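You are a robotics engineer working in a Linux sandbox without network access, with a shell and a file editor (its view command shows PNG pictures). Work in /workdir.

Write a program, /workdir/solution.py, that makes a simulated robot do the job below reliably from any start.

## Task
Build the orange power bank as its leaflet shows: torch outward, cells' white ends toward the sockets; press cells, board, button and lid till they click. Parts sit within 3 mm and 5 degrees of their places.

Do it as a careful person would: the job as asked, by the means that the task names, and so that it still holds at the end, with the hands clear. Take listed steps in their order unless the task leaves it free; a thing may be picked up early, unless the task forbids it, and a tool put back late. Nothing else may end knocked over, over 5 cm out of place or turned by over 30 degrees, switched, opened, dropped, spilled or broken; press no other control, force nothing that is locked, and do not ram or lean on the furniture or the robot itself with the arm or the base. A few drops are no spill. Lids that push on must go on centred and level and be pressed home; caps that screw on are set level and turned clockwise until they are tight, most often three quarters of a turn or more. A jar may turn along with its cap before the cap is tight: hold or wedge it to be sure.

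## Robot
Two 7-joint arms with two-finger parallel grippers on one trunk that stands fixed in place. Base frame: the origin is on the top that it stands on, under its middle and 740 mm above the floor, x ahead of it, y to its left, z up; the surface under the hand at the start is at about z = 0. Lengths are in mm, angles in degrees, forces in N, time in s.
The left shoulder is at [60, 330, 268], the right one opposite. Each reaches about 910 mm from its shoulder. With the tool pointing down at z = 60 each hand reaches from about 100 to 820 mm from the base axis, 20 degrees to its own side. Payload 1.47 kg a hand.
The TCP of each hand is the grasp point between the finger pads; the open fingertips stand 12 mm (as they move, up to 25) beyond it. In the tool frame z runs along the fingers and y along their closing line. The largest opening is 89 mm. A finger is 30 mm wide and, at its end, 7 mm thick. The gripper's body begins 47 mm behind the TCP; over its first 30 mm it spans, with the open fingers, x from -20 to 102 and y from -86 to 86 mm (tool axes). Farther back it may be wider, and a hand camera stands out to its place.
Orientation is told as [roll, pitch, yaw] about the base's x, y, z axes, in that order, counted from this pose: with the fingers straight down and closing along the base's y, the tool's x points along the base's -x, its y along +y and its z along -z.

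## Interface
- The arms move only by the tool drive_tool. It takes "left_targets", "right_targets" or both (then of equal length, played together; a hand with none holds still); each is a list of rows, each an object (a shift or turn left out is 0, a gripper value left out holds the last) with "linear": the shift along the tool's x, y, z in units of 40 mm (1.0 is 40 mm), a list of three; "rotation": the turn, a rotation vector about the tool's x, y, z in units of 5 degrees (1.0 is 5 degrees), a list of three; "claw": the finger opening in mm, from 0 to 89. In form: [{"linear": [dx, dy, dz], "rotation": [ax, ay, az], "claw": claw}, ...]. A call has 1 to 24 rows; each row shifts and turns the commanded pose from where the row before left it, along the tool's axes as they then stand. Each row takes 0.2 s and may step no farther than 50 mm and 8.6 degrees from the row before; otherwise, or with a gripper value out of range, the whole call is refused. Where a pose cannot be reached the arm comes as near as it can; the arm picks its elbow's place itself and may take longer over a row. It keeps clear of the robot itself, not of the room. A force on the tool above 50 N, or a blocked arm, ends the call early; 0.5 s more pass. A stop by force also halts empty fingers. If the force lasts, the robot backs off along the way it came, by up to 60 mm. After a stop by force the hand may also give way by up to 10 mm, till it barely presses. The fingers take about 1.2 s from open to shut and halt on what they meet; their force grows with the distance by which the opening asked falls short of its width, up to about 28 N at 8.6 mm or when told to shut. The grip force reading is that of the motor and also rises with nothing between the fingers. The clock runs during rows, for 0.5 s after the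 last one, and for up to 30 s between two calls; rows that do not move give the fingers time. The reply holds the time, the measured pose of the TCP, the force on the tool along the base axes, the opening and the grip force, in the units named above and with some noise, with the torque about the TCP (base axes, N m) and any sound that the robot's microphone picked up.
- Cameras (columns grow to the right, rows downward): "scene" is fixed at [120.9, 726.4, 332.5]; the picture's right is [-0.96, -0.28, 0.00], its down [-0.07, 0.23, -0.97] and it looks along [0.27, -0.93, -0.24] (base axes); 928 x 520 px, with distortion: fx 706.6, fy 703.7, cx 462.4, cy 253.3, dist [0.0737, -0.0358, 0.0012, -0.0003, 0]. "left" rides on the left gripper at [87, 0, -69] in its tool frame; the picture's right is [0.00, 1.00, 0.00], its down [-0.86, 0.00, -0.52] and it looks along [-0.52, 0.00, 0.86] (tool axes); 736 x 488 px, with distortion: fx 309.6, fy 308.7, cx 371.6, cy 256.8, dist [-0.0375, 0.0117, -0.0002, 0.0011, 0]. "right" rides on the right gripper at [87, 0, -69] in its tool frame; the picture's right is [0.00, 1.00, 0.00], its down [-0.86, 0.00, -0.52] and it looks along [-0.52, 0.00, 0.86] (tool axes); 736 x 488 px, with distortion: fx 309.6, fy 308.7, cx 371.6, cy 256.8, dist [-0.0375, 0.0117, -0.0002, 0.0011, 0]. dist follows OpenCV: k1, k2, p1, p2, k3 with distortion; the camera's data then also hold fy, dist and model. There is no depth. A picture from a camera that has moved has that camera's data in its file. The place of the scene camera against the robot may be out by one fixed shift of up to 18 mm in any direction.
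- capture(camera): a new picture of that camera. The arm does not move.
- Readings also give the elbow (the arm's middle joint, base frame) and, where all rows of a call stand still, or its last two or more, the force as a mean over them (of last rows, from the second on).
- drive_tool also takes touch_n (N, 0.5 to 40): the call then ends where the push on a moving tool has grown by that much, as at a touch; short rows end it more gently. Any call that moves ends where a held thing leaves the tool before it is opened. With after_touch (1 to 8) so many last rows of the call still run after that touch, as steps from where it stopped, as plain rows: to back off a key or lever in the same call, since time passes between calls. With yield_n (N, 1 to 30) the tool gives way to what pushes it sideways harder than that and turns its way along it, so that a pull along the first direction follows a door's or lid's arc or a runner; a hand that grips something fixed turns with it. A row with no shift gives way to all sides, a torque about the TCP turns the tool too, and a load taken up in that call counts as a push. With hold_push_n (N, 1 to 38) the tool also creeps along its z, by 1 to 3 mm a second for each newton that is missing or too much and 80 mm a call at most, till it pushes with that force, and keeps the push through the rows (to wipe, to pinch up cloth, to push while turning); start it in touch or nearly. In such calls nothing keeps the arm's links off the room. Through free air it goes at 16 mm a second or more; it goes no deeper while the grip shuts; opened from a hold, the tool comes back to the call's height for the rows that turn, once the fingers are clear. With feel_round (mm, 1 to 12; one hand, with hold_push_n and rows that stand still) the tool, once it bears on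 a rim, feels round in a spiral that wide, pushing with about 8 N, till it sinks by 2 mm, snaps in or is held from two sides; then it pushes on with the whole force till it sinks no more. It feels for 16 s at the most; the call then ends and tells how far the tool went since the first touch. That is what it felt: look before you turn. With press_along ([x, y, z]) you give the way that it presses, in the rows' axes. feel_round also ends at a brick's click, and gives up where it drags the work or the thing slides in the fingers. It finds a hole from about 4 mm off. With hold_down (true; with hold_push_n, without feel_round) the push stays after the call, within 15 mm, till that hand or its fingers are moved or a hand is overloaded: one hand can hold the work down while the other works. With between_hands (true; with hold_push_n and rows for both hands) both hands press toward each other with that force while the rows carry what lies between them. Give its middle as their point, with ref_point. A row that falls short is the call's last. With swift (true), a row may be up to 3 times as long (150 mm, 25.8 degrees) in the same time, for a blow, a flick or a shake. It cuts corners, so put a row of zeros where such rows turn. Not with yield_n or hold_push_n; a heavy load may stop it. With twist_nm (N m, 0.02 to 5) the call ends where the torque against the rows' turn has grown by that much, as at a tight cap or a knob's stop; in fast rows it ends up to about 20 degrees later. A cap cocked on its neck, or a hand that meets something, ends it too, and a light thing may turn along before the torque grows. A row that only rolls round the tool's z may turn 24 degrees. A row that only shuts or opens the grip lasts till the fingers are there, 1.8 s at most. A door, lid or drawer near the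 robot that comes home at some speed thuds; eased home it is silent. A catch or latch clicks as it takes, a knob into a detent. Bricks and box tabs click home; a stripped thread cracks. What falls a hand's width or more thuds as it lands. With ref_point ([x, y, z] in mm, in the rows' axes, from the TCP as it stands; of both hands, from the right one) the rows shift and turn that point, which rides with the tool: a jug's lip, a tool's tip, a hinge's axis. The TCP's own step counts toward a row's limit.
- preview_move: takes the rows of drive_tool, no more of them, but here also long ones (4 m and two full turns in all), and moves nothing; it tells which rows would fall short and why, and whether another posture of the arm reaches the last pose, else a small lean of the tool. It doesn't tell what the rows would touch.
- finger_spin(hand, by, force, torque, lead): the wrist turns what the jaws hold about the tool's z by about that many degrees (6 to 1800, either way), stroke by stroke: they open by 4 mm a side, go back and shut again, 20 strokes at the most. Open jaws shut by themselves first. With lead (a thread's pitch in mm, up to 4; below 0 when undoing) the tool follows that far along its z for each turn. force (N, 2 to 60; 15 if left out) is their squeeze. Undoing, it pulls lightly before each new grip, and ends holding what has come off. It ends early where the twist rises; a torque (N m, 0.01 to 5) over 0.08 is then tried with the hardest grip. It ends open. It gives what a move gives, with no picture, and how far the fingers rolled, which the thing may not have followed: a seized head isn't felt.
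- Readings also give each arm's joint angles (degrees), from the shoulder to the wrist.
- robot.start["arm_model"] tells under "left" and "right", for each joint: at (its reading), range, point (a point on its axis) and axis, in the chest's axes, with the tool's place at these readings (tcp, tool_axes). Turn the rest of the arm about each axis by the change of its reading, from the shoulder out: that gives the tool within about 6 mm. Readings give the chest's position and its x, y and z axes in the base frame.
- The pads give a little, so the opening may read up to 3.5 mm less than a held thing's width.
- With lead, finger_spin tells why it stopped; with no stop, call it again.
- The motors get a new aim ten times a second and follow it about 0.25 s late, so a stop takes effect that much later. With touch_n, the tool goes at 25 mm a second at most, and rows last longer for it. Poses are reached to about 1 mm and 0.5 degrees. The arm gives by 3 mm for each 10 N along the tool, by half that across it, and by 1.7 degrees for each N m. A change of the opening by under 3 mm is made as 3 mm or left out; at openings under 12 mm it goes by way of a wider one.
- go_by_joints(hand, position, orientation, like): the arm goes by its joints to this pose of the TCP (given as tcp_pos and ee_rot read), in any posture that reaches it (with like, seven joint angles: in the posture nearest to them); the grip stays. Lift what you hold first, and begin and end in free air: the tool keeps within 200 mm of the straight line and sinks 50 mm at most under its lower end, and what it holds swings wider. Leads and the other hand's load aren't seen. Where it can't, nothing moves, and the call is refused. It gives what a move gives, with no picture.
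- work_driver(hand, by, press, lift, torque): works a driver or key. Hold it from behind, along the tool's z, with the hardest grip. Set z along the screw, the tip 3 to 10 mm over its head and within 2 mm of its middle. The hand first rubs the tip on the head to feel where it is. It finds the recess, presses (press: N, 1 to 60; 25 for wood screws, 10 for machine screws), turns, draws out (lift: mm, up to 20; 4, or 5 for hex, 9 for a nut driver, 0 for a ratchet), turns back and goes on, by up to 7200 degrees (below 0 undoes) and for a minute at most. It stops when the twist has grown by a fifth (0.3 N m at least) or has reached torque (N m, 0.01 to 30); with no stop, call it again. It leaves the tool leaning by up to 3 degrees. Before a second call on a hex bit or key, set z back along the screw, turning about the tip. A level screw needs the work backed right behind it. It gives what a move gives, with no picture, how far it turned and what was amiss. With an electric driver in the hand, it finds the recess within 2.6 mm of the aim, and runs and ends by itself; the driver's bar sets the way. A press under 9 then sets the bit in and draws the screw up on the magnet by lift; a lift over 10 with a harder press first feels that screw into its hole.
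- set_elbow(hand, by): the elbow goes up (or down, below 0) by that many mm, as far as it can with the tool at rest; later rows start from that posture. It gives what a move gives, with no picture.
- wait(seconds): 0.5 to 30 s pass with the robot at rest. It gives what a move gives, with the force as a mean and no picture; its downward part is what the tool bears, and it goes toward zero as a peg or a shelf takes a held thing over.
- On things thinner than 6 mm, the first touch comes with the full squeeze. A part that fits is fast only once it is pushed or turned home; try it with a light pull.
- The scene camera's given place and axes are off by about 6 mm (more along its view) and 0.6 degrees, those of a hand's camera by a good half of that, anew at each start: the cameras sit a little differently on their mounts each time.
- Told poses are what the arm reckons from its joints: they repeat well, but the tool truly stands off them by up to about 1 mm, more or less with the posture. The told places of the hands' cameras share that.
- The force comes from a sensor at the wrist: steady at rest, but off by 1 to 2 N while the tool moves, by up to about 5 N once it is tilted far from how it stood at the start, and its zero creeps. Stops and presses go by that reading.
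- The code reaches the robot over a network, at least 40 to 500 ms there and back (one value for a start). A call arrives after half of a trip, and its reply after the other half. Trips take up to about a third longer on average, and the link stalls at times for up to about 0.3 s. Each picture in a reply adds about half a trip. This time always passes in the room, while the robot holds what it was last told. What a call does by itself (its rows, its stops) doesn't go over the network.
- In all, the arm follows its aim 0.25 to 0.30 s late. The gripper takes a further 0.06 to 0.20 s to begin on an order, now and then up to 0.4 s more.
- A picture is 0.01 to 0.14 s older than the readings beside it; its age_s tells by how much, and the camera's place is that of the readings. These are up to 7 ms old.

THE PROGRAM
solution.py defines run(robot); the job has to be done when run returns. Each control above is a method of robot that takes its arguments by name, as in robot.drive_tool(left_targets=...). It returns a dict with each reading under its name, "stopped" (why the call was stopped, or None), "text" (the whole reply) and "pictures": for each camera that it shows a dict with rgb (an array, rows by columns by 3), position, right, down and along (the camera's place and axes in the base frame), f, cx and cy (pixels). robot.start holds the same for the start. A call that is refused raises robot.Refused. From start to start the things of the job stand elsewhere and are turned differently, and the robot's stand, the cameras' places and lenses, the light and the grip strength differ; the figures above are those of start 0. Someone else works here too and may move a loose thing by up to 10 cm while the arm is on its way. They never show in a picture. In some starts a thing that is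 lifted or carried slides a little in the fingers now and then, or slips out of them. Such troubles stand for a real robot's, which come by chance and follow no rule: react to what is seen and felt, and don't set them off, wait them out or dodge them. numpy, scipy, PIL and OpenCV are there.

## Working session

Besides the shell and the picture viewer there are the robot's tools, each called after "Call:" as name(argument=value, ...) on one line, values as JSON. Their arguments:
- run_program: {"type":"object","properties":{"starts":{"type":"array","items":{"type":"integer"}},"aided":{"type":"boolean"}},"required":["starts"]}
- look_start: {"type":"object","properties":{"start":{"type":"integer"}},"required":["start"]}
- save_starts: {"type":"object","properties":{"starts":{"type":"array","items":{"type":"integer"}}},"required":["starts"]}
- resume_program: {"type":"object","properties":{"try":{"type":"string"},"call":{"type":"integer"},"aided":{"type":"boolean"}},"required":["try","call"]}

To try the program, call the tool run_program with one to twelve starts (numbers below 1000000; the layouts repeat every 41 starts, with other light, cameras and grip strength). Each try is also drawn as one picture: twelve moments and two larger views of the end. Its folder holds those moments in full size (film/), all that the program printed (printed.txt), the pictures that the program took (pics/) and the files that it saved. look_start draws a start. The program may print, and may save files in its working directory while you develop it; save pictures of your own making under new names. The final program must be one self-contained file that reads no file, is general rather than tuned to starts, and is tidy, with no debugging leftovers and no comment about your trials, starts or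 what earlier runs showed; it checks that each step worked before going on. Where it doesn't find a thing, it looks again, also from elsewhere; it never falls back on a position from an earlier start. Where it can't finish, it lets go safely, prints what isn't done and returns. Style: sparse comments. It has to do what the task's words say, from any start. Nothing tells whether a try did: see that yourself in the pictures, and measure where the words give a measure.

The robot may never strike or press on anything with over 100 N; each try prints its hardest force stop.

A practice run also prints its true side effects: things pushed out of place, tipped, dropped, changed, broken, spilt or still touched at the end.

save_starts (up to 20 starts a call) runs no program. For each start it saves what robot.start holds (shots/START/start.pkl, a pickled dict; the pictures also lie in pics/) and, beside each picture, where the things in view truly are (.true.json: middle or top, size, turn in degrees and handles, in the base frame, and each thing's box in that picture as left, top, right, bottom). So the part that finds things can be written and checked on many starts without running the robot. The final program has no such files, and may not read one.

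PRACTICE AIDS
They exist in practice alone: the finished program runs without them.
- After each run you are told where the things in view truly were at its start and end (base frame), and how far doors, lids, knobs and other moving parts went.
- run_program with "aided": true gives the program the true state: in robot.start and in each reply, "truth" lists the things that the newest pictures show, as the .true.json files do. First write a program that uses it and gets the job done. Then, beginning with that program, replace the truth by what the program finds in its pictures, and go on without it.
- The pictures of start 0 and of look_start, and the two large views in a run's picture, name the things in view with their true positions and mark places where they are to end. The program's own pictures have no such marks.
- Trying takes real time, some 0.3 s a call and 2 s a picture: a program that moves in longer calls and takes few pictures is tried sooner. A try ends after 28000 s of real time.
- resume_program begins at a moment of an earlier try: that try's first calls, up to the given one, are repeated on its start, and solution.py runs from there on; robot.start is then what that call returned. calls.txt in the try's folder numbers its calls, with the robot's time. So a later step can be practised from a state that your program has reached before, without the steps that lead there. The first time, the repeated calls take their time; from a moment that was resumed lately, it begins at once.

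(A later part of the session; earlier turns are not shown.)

```bash
cd /workdir && sed -n 1,360p src/f_job.py
```

```text
# ---------------------------------------------------------------- the job

HOVER = 42.0
SURVEYS = [(340, [(290, 320), (290, 120), (320, 520)]), (270, [(200, 480), (370, 400), (200, 250), (370, 170)])]
SQUEEZE = {"pad": 4.5}
SIDE_VIEWS = [(-55, 42), (-25, 45), (10, 45), (-55, 0), (35, 0)]
LID_VIEWS = [(-10, 80), (-45, 76), (25, 76), (-10, 68), (-70, 68), (50, 68)]
Reach = collections.namedtuple("Reach", "cost pose posture opening lift")
NO_REACH = Reach(np.inf, None, None, None, None)
Plan = collections.namedtuple("Plan", "cost hand thing grasp pick put")


def finger_room(tool, opening, things, heights=(0, 5, 10, 16)):
    """The least gap that the fingers keep to the table and to these things as they come down to a pose."""
    fingers = finger_shape(round(opening))
    points = apply(tool @ FINGER_SEAT, np.vstack([fingers.points[::2], fingers.hull[-32:]]))
    gap = points[:, 2].min()
    balls = BALLS[BALLS[:, 0] == 7]
    points = np.vstack([points + h * UP for h in heights] + [apply(tool, balls[:, 1:4])])
    radii = np.r_[np.zeros(len(points) - len(balls)), balls[:, 4] + 2]
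    for thing in things:
        if norm(thing.pose[:2, 3] - tool[:2, 3]) < 240:
            gap = min(gap, (thing.shape.distance(apply(inv(thing.pose), points)) - radii).min())
    return gap


def least_lift(kind, tool, opening, things):
    """How far over its place a part has to be let go so that the fingers can open."""
    lifts = np.arange(0, 13.5 if kind == "cell" else 2.5, 0.5)
    return next((h for h in lifts if finger_room(raised(tool, h), opening, things, (0, 3)) > 0.3), np.inf)


def level(pose):
    return flat(*pose[:3, 3], yaw_of(pose))


class Builder(Arms):
    def __init__(self, robot):
        start = robot.start
        shots = [Shot(start["pictures"][h], start[h + "_tcp_pos"], start[h + "_width"], NOMINAL_MOUNT) for h in HANDS]
        super().__init__(robot, Room(np.array(mat_corner(shots)) - [6, 0]))
        self.mount = {}
        self.hand = "left"
        self.shell = None
        self.todo = list(STEPS)
        self.loose, self.fitted, self.rests = [], [], {}
        self.lost, self.misread, self.barred = {}, [], []
        self.stale, self.clicks_before = True, 0

    def built(self):
        return [Thing(thing.kind, self.shell.pose @ thing.pose) for thing in self.fitted]

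    def around(self, but=None):
        things = self.loose + list(self.rests.values()) + FIXTURES + [self.shell]
        return [thing for thing in things + (self.built() if but is not self.shell else []) if thing is not but]

    def held(self, shot):
        return [Thing(self.load.thing.kind, shot.tool @ self.load.offset)] if self.load else []

    # ------------------------------------------------------------ looking

    def look(self, hand):
        self.read(self.robot.wait(seconds=0.5))
        picture = self.robot.capture(camera=hand)["pictures"][hand]
        shot = Shot(picture, self.pose(hand)[:3, 3], self.width(hand), self.mount.get(hand, NOMINAL_MOUNT))
        shot.blinds = [(finger_shape(round(shot.opening)), shot.tool @ FINGER_SEAT, 1.0)]
        return shot

    def calibrate(self, hand):
        """Finds how the camera sits on the hand from where it sees the fingers."""
        views = []
        for opening in (89, 50, 15):
            self.claw(hand, opening)
            shot = self.look(hand)
            shot.camera, shot.blinds = NOMINAL_MOUNT, []
            views.append((shot, finger_shape(shot.opening)))
        seat, _ = fit(views, FINGER_SEAT, [4, 3, 4, 0.4, 0.4, 0.4])
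        seat, share = fit(views, seat, [1, 1, 1, 0.3, 0.3, 0.3], False)
        self.note("calibrated", hand, share, untwist(inv(FINGER_SEAT) @ seat))
        if share < 0.6:
            raise Trouble("the %s camera does not see its fingers" % hand)
        self.mount[hand] = FINGER_SEAT @ inv(seat) @ NOMINAL_MOUNT

    def view_from(self, x, y, height, hands=HANDS):
        """Pictures (one, or none if it is out of reach) from over this point of the table."""
        options = []
        for hand in [self.load.hand] if self.load else hands:
            for yaw, lean in itertools.product((0, 180, 90, -90), (28, 16)):
                tool = down(0, 0, 0, yaw) @ frame(rot=turn_about(1, lean))
                camera = tool @ NOMINAL_MOUNT
                tool[:3, 3] = np.array([x, y, 0]) + camera[:3, 2] * height / camera[2, 2] - camera[:3, 3]
                cost, chain = choose_posture(self.room, hand, [tool], PARKED[other(hand)], self.bulk(hand), self.joints(hand), 4.0)
                if chain:
                    options.append((cost + 30 * (hand != self.hand) + 30 * (yaw % 180 != 0) - lean, hand, chain[0]))
        for _, hand, posture in sorted(options, key=lambda option: option[0])[:3]:
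            try:
                self.go(hand, posture)
            except Barred:
                continue
            if not self.load:
                self.claw(hand, 0)
            shot = self.look(hand)
            return [shot.among(FIXTURES + self.held(shot), 2.0)]
        return []

    def wanted(self):
        """The parts still to be fitted that are not in a hand."""
        return collections.Counter(kind for kind, _ in self.todo) - collections.Counter([self.load.thing.part] if self.load else [])

    def lacking(self):
        return self.wanted() - collections.Counter(thing.part for thing in self.loose)

    def survey(self):
        """Looks the table over for the shell and for the parts that are still to be fitted."""
        self.rise(self.hand)
        shots = []
        for part, side in itertools.product(set(self.lost) & set(self.wanted()), SIDES):
            shots += self.view_from(self.lost[part][0, 3], self.lost[part][1, 3] + 60 * side, 220)
        for height, spots in SURVEYS:
            for x, y in spots:
                shots += self.view_from(x, self.room.mat_right + y, height)
            for _ in range(2):
                gap = Chart(shots, self.room).gap()
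                shots += [] if gap is None else self.view_from(min(gap[0], self.room.front - 110), gap[1], height)
            if self.shell is None:
                self.room = Room(np.array(mat_corner(shots)) - [5, 0])
            seen = self.take_stock(Chart(shots, self.room), thorough=height == SURVEYS[-1][0])
            self.note("stock", len(shots), int(seen), dict(self.lacking()))
            if seen and not self.lacking():
                break
        if self.shell is None:
            raise Trouble("the shell is not to be seen")
        self.stale = False

    def take_stock(self, chart, thorough):
        """Brings the things' poses up to date and tells whether the shell was seen."""
        wanted = self.wanted() - collections.Counter({part: 2 for part in self.lost if part not in ("cell", "lid")})
        shells, self.loose = find_as_laid_out(chart, self.fitted, wanted, self.rests)
        self.shell = shells[0] if shells else self.shell
        if self.shell is None:
            return False
        for thing in self.loose:
            thing.stray = thing.part in self.lost
        for thing, placed in zip(list(self.fitted), self.built()):
            if thing.kind == "pad" and shells:
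                pose, share = chart.measure("pad", placed.pose)
                self.note("padcheck", "pad", placed.pose, pose, share)
                if share < 0.45 or norm((pose - placed.pose)[:2, 3]) > 2.5:
                    self.fitted.remove(thing)
                    self.todo.insert(0, ("pad", thing.pose))
                    self.lost["pad"] = placed.pose
        for part in list(self.lacking().elements()):
            slots = [rest.pose @ RACK[part] for rest in self.rests.values() if rest.kind == "plate rest" and part in RACK]
            slots += [self.shell.pose @ seat for kind, seat in self.todo if kind == part and part in RACK]
            if thorough or part in self.lost:
                self.loose += chart.hunt(part, self.lost.get(part, self.shell.pose), self.around(), self.misread, slots)
        return bool(shells)

    def side_looks(self, hand, shifts, count):
        """Pictures from beside the place where the hand hovers, one from each side at most."""
        home, shots, sides = self.aim[hand], [], set()
        ahead = unit(np.cross(home[:3, 1], -UP))
        for (along, across), side in itertools.product(shifts, SIDES):
            goal = frame(along * ahead + side * across * np.cross(-UP, ahead)) @ home
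            if len(shots) < count and side not in sides and self.open_line(hand, goal):
                self.line(hand, goal, 25)
                shots.append(self.look(hand))
                self.line(hand, home, 25)
                sides.add(side)
        return shots

    def sight(self, hand, thing):
        """Measures a loose part from the hovering hand."""
        shots = self.side_looks(hand, SIDE_VIEWS, 1 + (thing.part in SLOTS or thing.stray)) + [self.look(hand)]
        shots = [shot.among(self.around(thing) + (self.built() if thing is self.shell else [])) for shot in shots]
        sigma = thing.play(3, 2 if thing.kind == "cell" or thing.stray else 1.5, 3)
        views = [(shot, thing.shape) for shot in shots]
        pose, share = fit(views, thing.pose, sigma)
        self.note("sight", thing.kind, thing.pose, pose, share)
        rivals = []
        if thing.kind == "torch plate":
            self.note("lens", "", lens_glow(shots, pose), lens_glow(shots, pose @ HALF_TURN))
            rivals = [(pose @ HALF_TURN, lens_glow(shots, pose @ HALF_TURN) - lens_glow(shots, pose) - 0.08)]
        elif thing.kind == "lying button":
            misfits = [sum(outline_misfit(shot, ROUND_TOPPED, T) for shot in shots) for T in (pose, pose @ HALF_TURN)]
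            rivals = [(pose @ HALF_TURN, misfits[0] - misfits[1] - 0.05)]
            self.note("ends", thing.kind, misfits[0], misfits[1])
        elif thing.kind in ("cell", "board", "lid", *FALLEN):
            pattern = Pattern([Thing(thing.kind, np.eye(4))])
            merit = share + pattern.match(shots, pose) + 0.1 * (thing.kind not in FALLEN)
            fits = [fit(views, pose @ turn, sigma) for turn in [HALF_TURN] + MISTAKES.get(thing.kind, [])]
            rivals = [(turned, rival + pattern.match(shots, turned) - merit) for turned, rival in fits if rival > 0.5]
            self.note("way", thing.kind, merit, [round(lead, 2) for _, lead in rivals])
        for turned, lead in rivals:
            if lead > 0:
                thing.pose = turned if thing.stray else level(turned)
                raise Barred("the %s lies the other way round" % thing.part)
        if share < (0.65 if thing.part == "button" else 0.5):
            raise Missing("the %s is not where it was" % thing.part)
        thing.pose = level(pose) if thing.kind in SLOTS else pose

    def sight_shell(self, shots, doubt, cover=()):
        """Measures the shell; once it is full, together with the parts that stand out of it."""
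        built = self.built()
        views = [(shot.among(built + self.held(shot) + list(cover), 1.0), self.shell.shape) for shot in shots]
        for thing, placed in zip(self.fitted, built):
            if len(built) > 10 and (thing.kind in SLOTS or thing.kind == "button"):
                others = [t for t in built if t is not placed] + [self.shell]
                shape = Shape([solid.moved(thing.pose) for solid in thing.shape.solids], 3.0)
                views += [(shot.among(others + self.held(shot), 0.4), shape) for shot in shots]
        pose, share = fit(views, self.shell.pose, [doubt, doubt, 0.8, 0.1, 0.1, doubt / 2])
        self.note("shell", "", self.shell.pose, pose, share)
        if share < 0.6:
            raise Missing("the shell is not where it was")
        self.shell.pose = level(pose)

    def sight_load(self, shot):
        """Measures how the part sits between the fingers."""
        load = self.load
        guess = shot.tool @ load.offset
        closing = np.abs(load.offset[1, :3])
        for doubt in (1.5, 4):
            pose, share = fit([(shot, load.thing.shape)], guess, doubt * np.r_[1.02 - closing, 0.03 + 1.4 * closing])
            self.note("load", load.thing.kind, guess, pose, share)
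            if share > 0.65:
                if norm(apply(pose, load.thing.shape.corners) - apply(guess, load.thing.shape.corners)).max() > MANNERS[load.thing.kind].slide:
                    load.offset = inv(shot.tool) @ pose
                    self.note("slid", load.thing.kind)
                return
        if share < 0.35 and load.thing.kind not in SLOTS:
            raise Stuck("the %s sits badly in the fingers" % load.thing.kind)

    # ------------------------------------------------------------ planning

    def is_barred(self, hand, tool):
        return any(h == hand and norm(untwist(inv(T) @ tool)) < 6 for h, T in self.barred)

    def posture(self, hand, tool, opening, near):
        if self.is_barred(hand, tool):
            return np.inf, None
        cost, chain = choose_posture(self.room, hand, [raised(tool, HOVER), tool], PARKED[other(hand)], finger_balls(opening), near, 4.0)
        return cost, chain and chain[0]

    def reach_part(self, hand, thing, grasp):
        best, things = NO_REACH, self.around(thing)
        for twin, price in twins_of(thing.kind):
            pose = thing.pose @ twin
            tool = pose @ grasp.pose
            gap, opening = max((min(finger_room(tool, w, things), 3) + w / 100, w)
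                               for w in (max(grasp.width + slack, 14) for slack in ((7,) if grasp.probe else (12, 6))))
            gap = min(gap, finger_room(tool, grasp.width, things, (0,)) + 1) if thing.stray else gap
            if price < best.cost and gap > 1.2 - 0.3 * grasp.probe:
                cost, posture = self.posture(hand, tool, opening, self.joints(hand))
                cost += price + 8 * max(0, 3 - gap) + 80 * max(0, 1.2 - gap)
                if cost < best.cost:
                    best = Reach(cost, pose, posture, opening, 0)
        return best

    def reach_place(self, hand, places, thing, hold, width, near):
        """The easiest of some (pose, price) places for a part held with the tool at this pose in its frame."""
        best, opening, things = NO_REACH, max(width + 4.5, 12), self.around(thing)
        for pose, price in places:
            tool = pose @ hold
            lift = least_lift(thing.kind, tool, opening, things)
            price += 3 * lift + 14 * max(0, lift - 6.5)
            if price < best.cost:
                cost, posture = self.posture(hand, tool, opening, near)
                if cost + price < best.cost:
                    best = Reach(cost + price, pose, posture, opening, lift)
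        return best

    def seats(self, kind, seat):
        return [(self.shell.pose @ seat @ twin, price) for twin, price in twins_of(kind)[:1 if kind == "button" else None]]

    def plan(self, things, places, direct=True):
        best = Plan(np.inf, *[None] * 5)
        for grasp in sorted(grasps_of(things[0].kind), key=lambda g: g.price) if places else ():
            for hand, thing in itertools.product(HANDS, things):
                apart = self.shell.shape.distance(apply(inv(self.shell.pose) @ thing.pose, thing.shape.corners)).min()
                price = grasp.price + 15 * (hand != self.hand) + np.clip(apart, 0, 30)
                if price < best.cost and (grasp.direct or not direct):
                    pick = self.reach_part(hand, thing, grasp)
                    if price + pick.cost < best.cost:
                        put = self.reach_place(hand, places, thing, grasp.pose, grasp.width, pick.posture)
                        if price + pick.cost + put.cost < best.cost:
                            best = Plan(price + pick.cost + put.cost, hand, thing, grasp, pick, put)
        return best

    def is_free(self, thing, pose, gap):
        outline = apply(pose, thing.shape.points[::3])
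        return (outline[:, 0].max() < self.room.front and outline[:, 1].min() > self.room.mat_right
                and all(t.shape.distance(apply(inv(t.pose), outline)).min() > gap for t in self.around(thing)))

    def free_spots(self, thing):
        """Places on the table, nearest to the shell first, where a part would lie well apart from all else."""
        grid = level_grid(0, (200, self.room.front - 90), self.room.mat_right + np.array([100, 540]), 25).reshape(-1, 3)
        for x, y, _ in grid[np.argsort(norm(grid - self.shell.pose[:3, 3]))]:
            poses = [flat(x, y, RESTING.get(thing.kind, 0), yaw_of(self.shell.pose) + a) for a in (0, 180, 90, 270)]
            poses = [T for T in poses if self.is_free(thing, T, 24)]
            if poses:
                yield poses

    def is_handy(self, pose, limit=100):
        """Whether every seat can be reached with an upright hand if the shell stands like this."""
        for kind, seat in sorted(self.todo, key=lambda step: -abs(step[1][0, 3])):
            tools = [(hand, pose @ seat @ twin @ grasp.pose, grasp.width + 5) for hand in HANDS for grasp in grasps_of(kind)
                     for twin, price in twins_of(kind)[:2 if kind == "pad" else 1] if grasp.direct and grasp.price == 0]
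            if not any(self.posture(hand, tool, opening, None)[0] < limit for hand, tool, opening in tools):
                return False
        return True

    def is_easy(self, thing):
        return any(self.reach_part(hand, thing, grasp).cost < 90 for grasp in grasps_of(thing.kind) if grasp.direct for hand in HANDS)

    def order_lanes(self):
        """Leaves that lane of a bay for last over which the hand can lean more easily."""
        def effort(step):
            pose = self.shell.pose @ step[1] @ frame(rot=turn_about(0, -LEAN * np.sign(step[1][1, 3])))
            return min(self.posture(hand, pose @ grasp.pose, 23, None)[0] for hand in HANDS for grasp in grasps_of("cell") if grasp.direct)

        self.todo[:2] = sorted(self.todo[:2], key=effort, reverse=True)

    # ------------------------------------------------------------ handling

    def go(self, hand, posture):
        if np.abs(self.joints(other(hand)) - PARKED[other(hand)]).max() > 6:
            self.travel(other(hand), PARKED[other(hand)])
        self.hand = hand
        self.travel(hand, posture)
        if hand not in self.mount:
            self.calibrate(hand)

    def make_ready(self, hand, opening):
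        if hand not in self.mount:
            self.view_from(330, self.room.mat_right + 280, 300, [hand])
        self.claw(hand, opening)

    def hover(self, hand, posture, tool):
        try:
            self.go(hand, posture)
            if not self.open_line(hand, tool):
                raise Barred("the %s hand cannot come down there" % hand)
        except Barred:
            self.barred.append((hand, tool))
            raise

    def take(self, plan):
        hand, thing, grasp = plan.hand, plan.thing, plan.grasp
        thing.pose = plan.pick.pose
        self.make_ready(hand, plan.pick.opening)
        self.hover(hand, plan.pick.posture, thing.pose @ grasp.pose)
        self.claw(hand, plan.pick.opening)
        try:
            self.sight(hand, thing)
            offset = self.grip(hand, thing, grasp, plan.pick.opening)
        except Missing:
            self.lost[thing.part] = thing.pose
            self.misread.append(thing)
```

```bash
cd /workdir && sed -n 361,700p src/f_job.py; cat dev/dev.py
```

```text
            raise
        self.loose = [t for t in self.loose if t is not thing]
        self.load = Load(hand, thing, grasp, offset, self.width(hand))
        self.line(hand, raised(self.aim[hand], 18), 4)
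        self.line(hand, raised(self.aim[hand], HOVER - 18))

    def grip(self, hand, thing, grasp, opening):
        """Shuts the hovering hand on a part and returns the part's pose in the tool's frame."""
        goal = thing.pose @ grasp.pose
        if thing.stray and finger_room(goal, opening, self.around(thing)) < -0.25 * grasp.probe:
            raise Barred("the fingers have no room beside the %s" % thing.part)
        self.line(hand, raised(goal, 22))
        if not self.line_up(hand, raised(goal, 0.4 * grasp.probe), (3, 0.8 if thing.kind in SLOTS else 2), 5):
            self.barred.append((hand, goal))
            self.line(hand, raised(goal, HOVER))
            raise Missing("the fingers met something on their way to the %s" % thing.part)
        growth = (tip_of(opening) - tip_of(grasp.width)) * goal[2, 2]
        if grasp.probe and self.line(hand, raised(goal, -grasp.probe - growth), 0.8, rest=1, touch_n=3):
            self.note("table", thing.kind, goal, self.pose(hand), self.force(hand))
            self.line(hand, raised(self.aim[hand], growth + 0.15), rest=1)
        offset = inv(self.pose(hand)) @ thing.pose
        offset[1, 3], offset[:3, :3] = inv(grasp.pose)[1, 3], grasp.pose[:3, :3].T
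        for _ in range(3):
            if not self.drive(hand, [{"claw": max(grasp.width - SQUEEZE.get(thing.kind, 9), 0)}, {}, {}]):
                break
        self.note("shut", thing.kind, goal, self.pose(hand), (self.width(hand), self.state[hand + "_grasp_force"], self.force(hand)))
        if abs(self.width(hand) - grasp.width + (2 if thing.kind == "pad" else 0.7)) > min(2, 0.5 * grasp.width):
            self.barred.append((hand, goal))
            self.claw(hand, opening)
            self.line(hand, raised(goal, HOVER))
            raise Missing("the fingers did not close on the %s" % thing.part)
        return offset

    def release(self, opening):
        hand, self.load = self.load.hand, None
        for _ in range(2):
            if not self.drive(hand, [{"claw": float(opening)}, {}, {}]):
                break
        self.line(hand, raised(self.aim[hand], 14), 4)
        self.line(hand, raised(self.aim[hand], HOVER - 14))

    def line_up(self, hand, goal, leeway, touch=4):
        """Comes down to a pose, and again if the joints' friction leaves the tool beside it. Tells whether it came freely."""
        aim = goal
        for tries_left in range(3, -1, -1):
            if self.line(hand, aim, 3, rest=1, touch_n=touch):
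                return False
            if (np.abs(self.stray(hand, goal)) < leeway).all() or not tries_left:
                return True
            aim = frame(0.7 * (goal - self.pose(hand))[:3, 3] * [1, 1, 0]) @ aim
            self.line(hand, raised(aim, 4), 4)

    def lower(self, goal, entry, stop):
        """Lowers the load till it touches, or to a height over the goal; a plate feels for its slot. Returns the height."""
        hand = self.load.hand
        if self.line_up(hand, raised(goal, entry), 0.45):
            self.line(hand, raised(self.aim[hand], stop - entry), 1.2, touch_n=4)
        if self.load.thing.kind in SLOTS and self.pose(hand)[2, 3] > goal[2, 3] + 3.5:
            self.note("feel", self.load.thing.kind, goal, self.pose(hand), 0)
            self.drive(hand, [{}, {}], hold_push_n=6, feel_round=4, press_along=(-UP @ goal[:3, :3]).tolist())
            self.aim[hand] = self.pose(hand)
        self.note("down", self.load.thing.kind, goal, self.pose(hand), stop)
        return self.pose(hand)[2, 3] - goal[2, 3]

    def set_down(self, put):
        load = self.load
        goal = put.pose @ inv(load.offset)
        self.hover(load.hand, put.posture, goal)
        self.line(load.hand, raised(goal, 22))
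        self.lower(goal, 14, put.lift or -4)
        if load.thing.kind == "shell":
            self.shell.pose = put.pose
        else:
            self.loose.append(load.thing.put_at(put.pose))
        self.release(max(load.grasp.width + 8, 14))

    def put_back(self):
        """Sets the load down where it came from, or else on a free spot."""
        load = self.load
        self.rise(load.hand)
        for poses in itertools.islice(itertools.chain([[load.thing.pose]] * (not load.thing.stray), self.free_spots(load.thing)), 20):
            places = [(pose, 0) for pose in poses]
            put = self.reach_place(load.hand, places, load.thing, inv(load.offset), load.grasp.width, self.joints(load.hand))
            if put.posture is not None:
                with contextlib.suppress(Barred):
                    return self.set_down(put)
        raise Trouble("the %s cannot be set down" % load.thing.kind)

    def relay(self, things, stand=False):
        """Brings one of these parts to a spot where it is easier to take, standing it up if asked. Tells whether it could."""
        first = things[0]
        for poses in itertools.islice(self.free_spots(first), 0, 60, 3):
            poses = [pose @ first.standing() for pose in poses] if stand else poses
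            plan = self.plan(things, [(pose, 0) for pose in poses if self.is_easy(first.put_at(pose))], direct=stand)
            self.note("plan", "relay" + " up" * stand, plan)
            if plan.hand:
                self.take(plan)
                self.set_down(plan.put)
                return True
        return False

    def shift_shell(self):
        """Moves the shell, as little as will do, to where all its seats can be reached."""
        moves = itertools.product(range(-140, 141, 20), range(-140, 141, 20), range(-90, 91, 15))
        moves = sorted(moves, key=lambda move: np.hypot(*move[:2]) + 1.5 * abs(move[2]))[1:]
        for gap, (dx, dy, turn) in itertools.product((28, 13), moves):
            pose = frame((dx, dy, 0)) @ self.shell.pose @ flat(0, 0, 0, turn)
            if self.is_free(self.shell, pose, gap) and self.is_handy(pose, 45):
                plan = self.plan([self.shell], [(pose, 0)])
                self.note("plan", "shell %d %d %d" % (dx, dy, turn), plan)
                if plan.hand:
                    self.take(plan)
                    self.set_down(plan.put)
                    return True
        return False

    def shove(self, thing):
        """Pushes a part toward free room with the shut fingers, so that a standing plate falls over. Tells whether it could."""
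        things, corners, standing = self.around(thing), apply(thing.pose, thing.shape.corners), thing.kind in SLOTS
        x, y, z = (corners.min(0) + corners.max(0)) / 2
        for far, turn in itertools.product((22, 38, 55), (0, 180, 90, 270, 45, 135, 225, 315)[:2 if standing else None]):
            way = flat(x, y, 2 * z - 7 if standing else max(z - 1.5, 0.5), yaw_of(thing.pose) + turn)
            start, push = way @ flat(apply(inv(way), corners)[:, 0].min() - 12, 0, 0, 90), way[:3, 0] * far
            if not self.is_free(thing, frame(push) @ thing.pose, 10):
                continue
            tool = self.point_at(start, [grasp for grasp in POINTING if all(
                finger_room(frame(part * push + UP) @ start @ grasp.pose, 0, things) > 1 for part in (0, 0.5, 1))])
            if tool is not None:
                hand = self.hand
                self.line(hand, raised(tool, 25))
                if self.line(hand, tool, 2, rest=1, touch_n=3):
                    self.line(hand, raised(self.aim[hand], 1))
                self.line(hand, frame(push + 3 * unit(push)) @ self.aim[hand], 2.5, touch_n=8)
                self.line(hand, frame(-5 * unit(push)) @ self.aim[hand], 3)
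                self.line(hand, raised(self.aim[hand], HOVER), 8)
                self.lost[thing.part] = frame(push) @ thing.pose
                return True
        return False

    def fetch(self, kind, seat):
        for _ in range(5):
            things = [thing for thing in self.loose if thing.part == kind]
            in_the_way = [thing for thing in things if beneath(self.shell, apply(thing.pose, thing.shape.points[::5]), 0).any()]
            things = in_the_way or things
            if not things:
                raise Missing("no %s is to be seen" % kind)
            first = things[0]
            slotted = first.kind in SLOTS and any(beneath(t, first.pose[None, :3, 3], 0)[0] for t in (self.shell, *self.rests.values()))
            if first.kind in SLOTS and first.stray and not slotted and self.shove(first):
                raise Missing("the %s had to be laid over to show which way is up" % kind)
            if first.kind in FALLEN:
                moved = (not first.stray and self.relay(things, stand=True)) or self.relay(things)
            elif kind == "lid" and in_the_way and first.stray and self.relay(things):
                raise Missing("the lid has lain on the pads")
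            else:
                plan = self.plan(things, self.seats(kind, seat))
                self.note("plan", kind, plan)
                if plan.hand:
                    return self.take(plan)
                moved = self.relay(things) if self.is_handy(self.shell.pose) else self.shift_shell()
            if not moved:
                if not slotted and self.shove(first):
                    raise Missing("the %s had to be pushed clear" % kind)
                break
        self.barred.clear()
        raise Missing("the %s cannot be brought to its place" % kind)

    def insert(self, kind, seat):
        load, manner = self.load, MANNERS[kind]
        if load.thing.kind != kind or not load.grasp.direct:
            raise Stuck("the %s was on its way to the table" % load.thing.part)
        hand = load.hand
        put = self.reach_place(hand, self.seats(kind, seat), load.thing, inv(load.offset), load.grasp.width, self.joints(hand))
        if put.posture is None:
            raise Stuck("the %s cannot be put in as it is held" % kind)
        seat = inv(self.shell.pose) @ put.pose
        self.hover(hand, put.posture, raised(put.pose @ inv(load.offset), put.lift))
        for i, nudge in enumerate(manner.nudges):
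            if i % 3 == 0 or kind == "lid":
                self.line(hand, raised(self.shell.pose @ seat @ inv(load.offset), HOVER), 8)
                shots = self.side_looks(hand, LID_VIEWS, 2) if kind == "lid" else []
                shot = self.look(hand)
                self.sight_load(shot)
                self.sight_shell(shots + [shot], 2.5)
            if kind != "lid":
                self.line(hand, raised(self.shell.pose @ seat @ inv(load.offset), 24 if kind == "cell" else 17), 8)
                self.sight_shell([self.look(hand)], 2.5 if i else 1)
            goal = self.shell.pose @ seat @ flat(*nudge) @ inv(load.offset)
            lift = min(least_lift(kind, goal, put.opening, self.around()), put.lift + 4) if kind == "cell" else put.lift
            entry = max(lift, manner.entry) + 2.5
            height = self.lower(goal, entry, lift or -1.5 * (kind != "pad"))
            if height < max(manner.proud, lift + 1.2) or (kind == "cell" and i > 4 and height < entry):
                return self.release(put.opening)
            self.line(hand, raised(self.aim[hand], max(entry - height, 0) + 3), 4)
        raise Stuck("the %s does not go into its place" % kind)

    def check(self, kind, seat):
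        """Looks whether the part sits in its place."""
        hand = self.hand
        self.claw(hand, 30 if kind in SLOTS else 60)
        shot = self.look(hand)
        if kind != "lid":
            self.sight_shell([shot], 2.5, [Thing(kind, self.shell.pose @ seat)])
        views = [(shot.among([self.shell] + self.built()), SHAPES[kind])]
        place, turns = self.shell.pose @ seat, {"cell": (0.02, 1, 1.5), "button": (0.02, 0.02, 0.02)}.get(kind, (1, 1, 1.5))
        pose, share = fit(views, place, np.r_[2, 2, 0.7, turns])
        self.note("check", kind, place, pose, share)
        self.note("paint", kind, Pattern([Thing(kind, np.eye(4))]).match([views[0][0]], pose))
        if share < 0.45:
            self.lost[kind] = place
            raise Missing("the %s is not in its place" % kind)
        if norm((pose - place)[:2, 3]) > MANNERS[kind].leeway or abs(wrap(yaw_of(pose) - yaw_of(place))) > 3.5:
            self.loose.append(Thing(kind, level(pose), kind not in SLOTS))
            raise Barred("the %s lies askew" % kind)

    def unhook(self, seat, tool):
        """Wipes the fingertips in over both ends of a cell's bay, so that an end that lies on a rib drops in."""
        for side in SIDES:
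            start, end = (frame(self.shell.pose[:3, :3] @ (side * x, 0, 4)) @ tool for x in (53, 39))
            self.line(self.hand, raised(tool, 16))
            if self.open_line(self.hand, start):
                self.line(self.hand, raised(start, 12))
                if not self.line(self.hand, start, 2, touch_n=3):
                    self.line(self.hand, end, 1.5, touch_n=6)
                self.line(self.hand, raised(self.aim[self.hand], 12), 4)
        self.line(self.hand, raised(tool, HOVER))
        self.check("cell", seat)

    def point_at(self, spot, grasps):
        """Brings a shut hand over a spot, held in the easiest of these ways, and returns the tool's pose on the spot."""
        options = [(*self.posture(hand, spot @ grasp.pose, 0, self.joints(hand)), hand, grasp) for hand in HANDS for grasp in grasps]
        for _, posture, hand, grasp in sorted((o for o in options if o[1] is not None), key=lambda o: o[0] + o[3].price):
            with contextlib.suppress(Barred):
                self.make_ready(hand, 0)
                self.hover(hand, posture, spot @ grasp.pose)
                return spot @ grasp.pose
        return None

    def poise(self, spot):
        """Readies a shut hand for pressing on a spot of the shell and returns the tool's pose there."""
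        for tool in (spot @ grasp.pose for grasp in POINTING):
            if norm(untwist(inv(self.aim[self.hand]) @ tool)[3:]) < 30 and self.open_line(self.hand, tool):
                self.claw(self.hand, 0)
                return tool
        tool, before = self.point_at(spot, POINTING), self.shell.pose
        if tool is None:
            raise Trouble("no hand reaches the spot to be pressed")
        self.sight_shell([self.look(self.hand)], 2.5)
        return self.shell.pose @ inv(before) @ tool

    def press(self, kind, seat):
        """Presses a part with the shut fingers till it clicks."""
        clicks = self.clicks_before
        for spot in PRESS_SPOTS.get(kind, ()):
            if self.clicks > clicks:
                return
            goal = self.poise(self.shell.pose @ seat @ frame(spot))
            hand = self.hand
            self.line(hand, raised(goal, 20))
            if not self.line(hand, raised(goal, 10), 4, touch_n=3):
                self.line(hand, raised(goal, -3), 1.2, touch_n=3)
            self.note("touch", kind, goal, self.pose(hand), self.force(hand))
            if kind == "cell" and spot[0] == 0 and self.pose(hand)[2, 3] > goal[2, 3] + 2.5:
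                self.unhook(seat, goal)
                continue
            for _ in range(16):
                force = self.force(hand)
                if self.clicks > clicks or force[2] > 45 or self.pose(hand)[2, 3] < goal[2, 3] - 4.5:
                    break
                aside = ((goal - self.pose(hand))[:3, 3] + 0.15 * force) * [1, 1, 0]
                self.line(hand, frame(0.5 * aside - min(2.5, (49 - force[2]) / 3.5) * UP) @ self.aim[hand], 1.3, rest=1)
            self.note("pressed", kind, goal, self.pose(hand), (self.force(hand), self.clicks - clicks))
            self.line(hand, raised(goal, 6), 4)
            self.line(hand, raised(goal, HOVER))
        if kind in PRESS_SPOTS and self.clicks == clicks:
            self.loose.append(Thing(kind, self.shell.pose @ seat, True))
            raise Barred("the %s does not click" % kind)

    def fallen_home(self):
        """Whether a part that is due lies in a seat already; that step is then brought forward."""
        for (i, (kind, seat)), thing in itertools.product(enumerate(self.todo), self.loose):
            off = inv(self.shell.pose @ seat) @ thing.pose
            askew = abs(wrap(yaw_of(off), {"pad": 180, "button": 1}.get(kind, 360)))
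            if (kind == thing.kind == self.todo[0][0] and norm(off[:2, 3]) < MANNERS[kind].leeway
                    and off[2, 3] < MANNERS[kind].proud and askew < 4):
                self.todo.insert(0, self.todo.pop(i))
                self.loose.remove(thing)
                return True
        return False

    def advance(self, trouble):
        """Fits the next part, after making up for the last trouble."""
        if isinstance(trouble, Stuck):
            self.put_back()
        at_home = False
        if self.stale:
            self.survey()
            at_home = not self.load and self.fallen_home()
        if not (self.fitted or self.load or at_home or self.is_handy(self.shell.pose)):
            self.shift_shell()
        if not (self.load or at_home) and self.todo[0][0] == "cell" and self.wanted()["cell"] % 2 == 0:
            self.order_lanes()
        kind, seat = self.todo[0]
        if at_home:
            tool = self.poise(self.shell.pose @ seat @ frame((0, 0, 10)))
            self.line(self.hand, raised(tool, HOVER))
        else:
            if not self.load:
                self.fetch(kind, seat)
            self.clicks_before = self.clicks
            self.insert(kind, seat)
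        self.check(kind, seat)
        self.press(kind, seat)
        self.fitted.append(Thing(*self.todo.pop(0)))
        self.clicks_before = self.clicks

    def build(self):
        trouble, setbacks = None, collections.Counter()
        while self.todo:
            try:
                self.advance(trouble)
                trouble = None
            except (Barred, Missing, Slipped, Stuck) as error:
                trouble = error
                self.note("again", trouble)
                self.stale |= not isinstance(error, Barred)
                setbacks[len(self.todo)] += 1 if isinstance(error, Barred) else 2
                if setbacks[len(self.todo)] > 20:
                    raise
                if isinstance(error, Slipped):
                    self.lost[error.part] = error.pose
                    self.read(self.robot.wait(seconds=1.5))
        self.travel(self.hand, PARKED[self.hand])
import pickle, time, traceback
np.set_printoptions(precision=2,suppress=True,linewidth=200)
SKIP=('head pan','left_','right_','clock','chest','left joints','right joints','hardest','stops so','taken')
class Spy:
    def __init__(s,r): s.r=r; s.start=r.start; s.Refused=r.Refused; s.n=0; s.out=open('log.txt','w'); s.truth=r.start.get('truth',[])
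    def __getattr__(s,n):
        f=getattr(s.r,n)
        def g(**k):
            try: o=f(**k)
            except s.Refused as e:
                s.out.write(f'REFUSED {n} {k} {e}\n'); raise
            s.n+=1
            if n=='capture': s.truth=o.get('truth',[])
            h=k.get('hand') or ('left' if 'left_targets' in k else 'right' if 'right_targets' in k else None)
            extra=[l for l in o['text'].split('\n') if not l.startswith(SKIP)]
            line=f"#{s.n} {n} {h} {({a:b for a,b in k.items() if 'targets' not in a and a not in ('hand','position','orientation','like')})}"
            if h and 'clock' in o and n!='preview_move': line+=f" t={o['clock']} p={o[h+'_tcp_pos']} r={o[h+'_ee_rot']} F={o[h+'_ft_force']} M={o[h+'_moment']} w={o[h+'_width']} g={o[h+'_grasp_force']} q={o[h+'_joint angles']}"
            if 'like' in k: line+=f" dq={np.abs(np.array(k['like'])-o[h+'_joint angles']).max():.1f} like={np.round(k['like'],1).tolist()}"
            line+=f' {extra}' if extra else ''
            s.out.write(line+'\n'); s.out.flush()
            odd=[e for e in extra if not any(w in e for w in ('as much as was asked','every row is in reach','heard: snap'))]
            if odd and n!='capture': s.out.write(f'ODD #{s.n} {n} {h} {odd}\n')
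            return o
        return g
NAMES={'bank shell':'shell','bank lid':'lid','torch plate':'torch plate','contact plate':'contact plate','socket plate':'socket plate','battery cell':'cell','red power board':'board','push button':'button','grey foam pad':'pad','cell rest':'cell rest','plate rest':'plate rest','board rest':'board rest','pad rest':'pad rest'}
def true_things(truth):
    out=[]
    for t in truth:
        k=[v for n,v in NAMES.items() if n in t['name']]
        if k: out.append((Thing(k[0],flat(*t['centre'][:2],t['centre'][2]+.25 if k[0]=='cell' else t['foot_top_z'][0],t['yaw'])),t['tilt']))
    return out
class Dev(Builder):
    def __init__(s,robot):
        global mat_corner
        keep=mat_corner
        if not robot.start.get('pictures') or len(robot.start['pictures'])<2:
            mat_corner=lambda shots:(511,-420); robot.start['pictures']={h:dict(rgb=np.zeros((4,4,3)),right=(1,0,0),down=(0,1,0),along=(0,0,1),f=1,cx=0,cy=0) for h in HANDS}
        super().__init__(Spy(robot)); mat_corner=keep; s.meta={}; s.t0=time.time(); Chart.note=lambda c,*a:s.note(*a)
    def say(s,*a):
        s.robot.out.write('>> #%d '%s.robot.n+' '.join(str(x) for x in a)+'\n'); s.robot.out.flush()
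    def read(s,reply):
        load=s.load
        try: super().read(reply)
        finally:
            if load:
                tool=s.pose(load.hand); T=[t for t in reply.get('truth',[]) if any(n in t['name'] and v==load.thing.part for n,v in NAMES.items())]
                if T:
                    t=min(T,key=lambda t:norm(np.array(t['centre'])-tool[:3,3])); v=np.r_[apply(inv(tool),t['centre']),0*t['tilt']]
                    if not hasattr(load,'v'): load.v=v
                    if norm(v-load.v)>2.1 and norm((v-load.v)[:3])<40: s.say('SLIDE',load.thing.kind,v-load.v,'w',s.width(load.hand)); load.v=v
    def look(s,hand):
        sh=super().look(hand); sh.n=s.robot.n
        s.meta[s.robot.n]=dict(room=(s.room.front,s.room.mat_right),hand=hand,tcp=s.pose(hand)[:3,3],opening=s.width(hand),mount=s.mount.get(hand),truth=s.robot.truth,
            things=[(t.kind,t.pose) for t in (s.around() if s.shell else [])],load=s.load and (s.load.thing.kind,s.load.offset),fits=[])
        return sh
    def note(s,what,kind,a=None,b=None,c=None):
        if what in('find','confirm','hunt'): s.robot.out.write('   %s %s %.2f %.2f %s\n'%(what,kind,a,b,c[:3,3])); return
        if what=='plan':
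            s.say(what,kind,*((a.hand,'cost %.0f price %.0f'%(a.cost,a.grasp.price),a.thing.pose[:2,3],'lift',a.put.lift) if a.hand else ('none',))); return
        if not isinstance(a,np.ndarray): s.say(what,kind,*[np.round(x,2) if isinstance(x,float) else x for x in (a,b,c) if x is not None]); return
        tr=''
        if what in('sight','shell','load','check'):
            s.meta[max(s.meta)]['fits'].append((what,kind or 'shell',a,b))
            T=[t for t in true_things(s.robot.truth) if t[0].kind==(FALLEN[kind].part if kind in FALLEN else kind or 'shell')]
            if T:
                t,tilt=min(T,key=lambda t:norm(t[0].pose[:3,3]-b[:3,3])); tr='| true-fit %s %.0f tilt %s'%((t.pose[:3,3]-b[:3,3]).round(1),wrap(yaw_of(t.pose)-yaw_of(b)),tilt)
        s.say(what,kind,untwist(inv(a)@b),np.round(c,2) if isinstance(c,float) else c,tr)
    def advance(s,trouble):
        if not trouble and s.shell:
            pickle.dump((s.mount,s.hand,[[(t.kind,t.pose) for t in L] for L in (s.loose,s.rests.values(),s.fitted,[s.shell])],(s.room.front,s.room.mat_right)),open('state%d.pkl'%len(s.fitted),'wb'))
            s.say('==== STEP',len(s.fitted),s.todo[0][0],'real %.0fs'%(time.time()-s.t0))
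        super().advance(trouble)
    drops=()
    def take(s,plan):
        super().take(plan); i=len(s.fitted)
        if i in s.drops and plan.thing.kind!='shell':
            s.drops=[d for d in s.drops if d!=i]; h=plan.hand; u=s.dice.uniform()
            if u<0.3: s.line(h,raised(s.aim[h],-s.dice.uniform(0,15))); how='pick'
            else:
                q0=s.joints(h); way=find_way(s.room,h,q0,plan.put.posture,s.joints(other(h)),s.bulk(h),s.dice); f=min(1,(u-0.3)/0.6)*(len(way)-1); k=min(int(f),len(way)-2)
                s.travel(h,way[k]+(f-k)*(way[k+1]-way[k])); how='way %.2f'%(f/(len(way)-1))
            load,s.load=s.load,None; s.drive(h,[{'claw':plan.grasp.width+5},{},{},{},{}]); P=s.pose(h)
            T=[t for t in s.state.get('truth',[]) if any(n in t['name'] and v==load.thing.part for n,v in NAMES.items())]
            t=min(T,key=lambda t:norm(np.array(t['centre'])-P[:3,3]),default=None)
            s.say('DROP',load.thing.kind,how,P[:3,3].round(),t and (t['centre'],t['tilt']))
            raise Slipped(load.thing.part,P@load.offset)
    def restore(s,f):
        s.mount,s.hand,L,c=pickle.loads(bytes.fromhex(EMBED)); s.loose,s.rests,s.fitted,(s.shell,)=[[Thing(*t) for t in l] for l in L]; s.room=Room(c); s.rests={t.kind:t for t in s.rests}
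        s.todo=[st for st in STEPS if not any(t.kind==st[0] and norm((t.pose-st[1])[:3,3])<1 for t in s.fitted)]; s.stale=False
    def finish(s):
        pickle.dump(s.meta,open('meta.pkl','wb'))
def attempt(B,state=None,drops=(),seed=0,until=None):
    B.drops=drops; B.dice=np.random.default_rng(seed+int(abs(B.state['left_tcp_pos'][0]*10)))
    try:
        if state: B.restore(state)
        if until: B.todo=B.todo[:until-len(B.fitted)]
        B.build()
        print('DONE')
    except Trouble as e: print('TROUBLE',e)
    except Exception: print(traceback.format_exc()[-900:])
    finally: B.finish()
def from_meta(B):
    m=pickle.loads(bytes.fromhex(EMBED)); h=m['hand']; B.mount[h]=m['mount']; B.hand=h
    things=[Thing(*t) for t in m['things']]; i=[t.kind for t in things].index('shell'); B.shell=things[i]
    for w,k,a,b in m['fits']:
        if w=='shell': B.shell.pose=level(b)
    B.fitted=[Thing(*s) for s in STEPS[:len(things)-i-1]]; B.loose=[t for t in things[:i] if 'rest' not in t.kind and t.kind not in('mast','arm base')]; B.rests={t.kind:t for t in things[:i] if 'rest' in t.kind}
    if m['load']:
        k,off=m['load']; B.load=Load(h,Thing(k,B.pose(h)@off),min(grasps_of(k),key=lambda g:norm(untwist(g.pose@off))),off,B.width(h))
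    return h
def extra(B): return [l for l in B.state['text'].split('\n') if not l.startswith(SKIP)]
```

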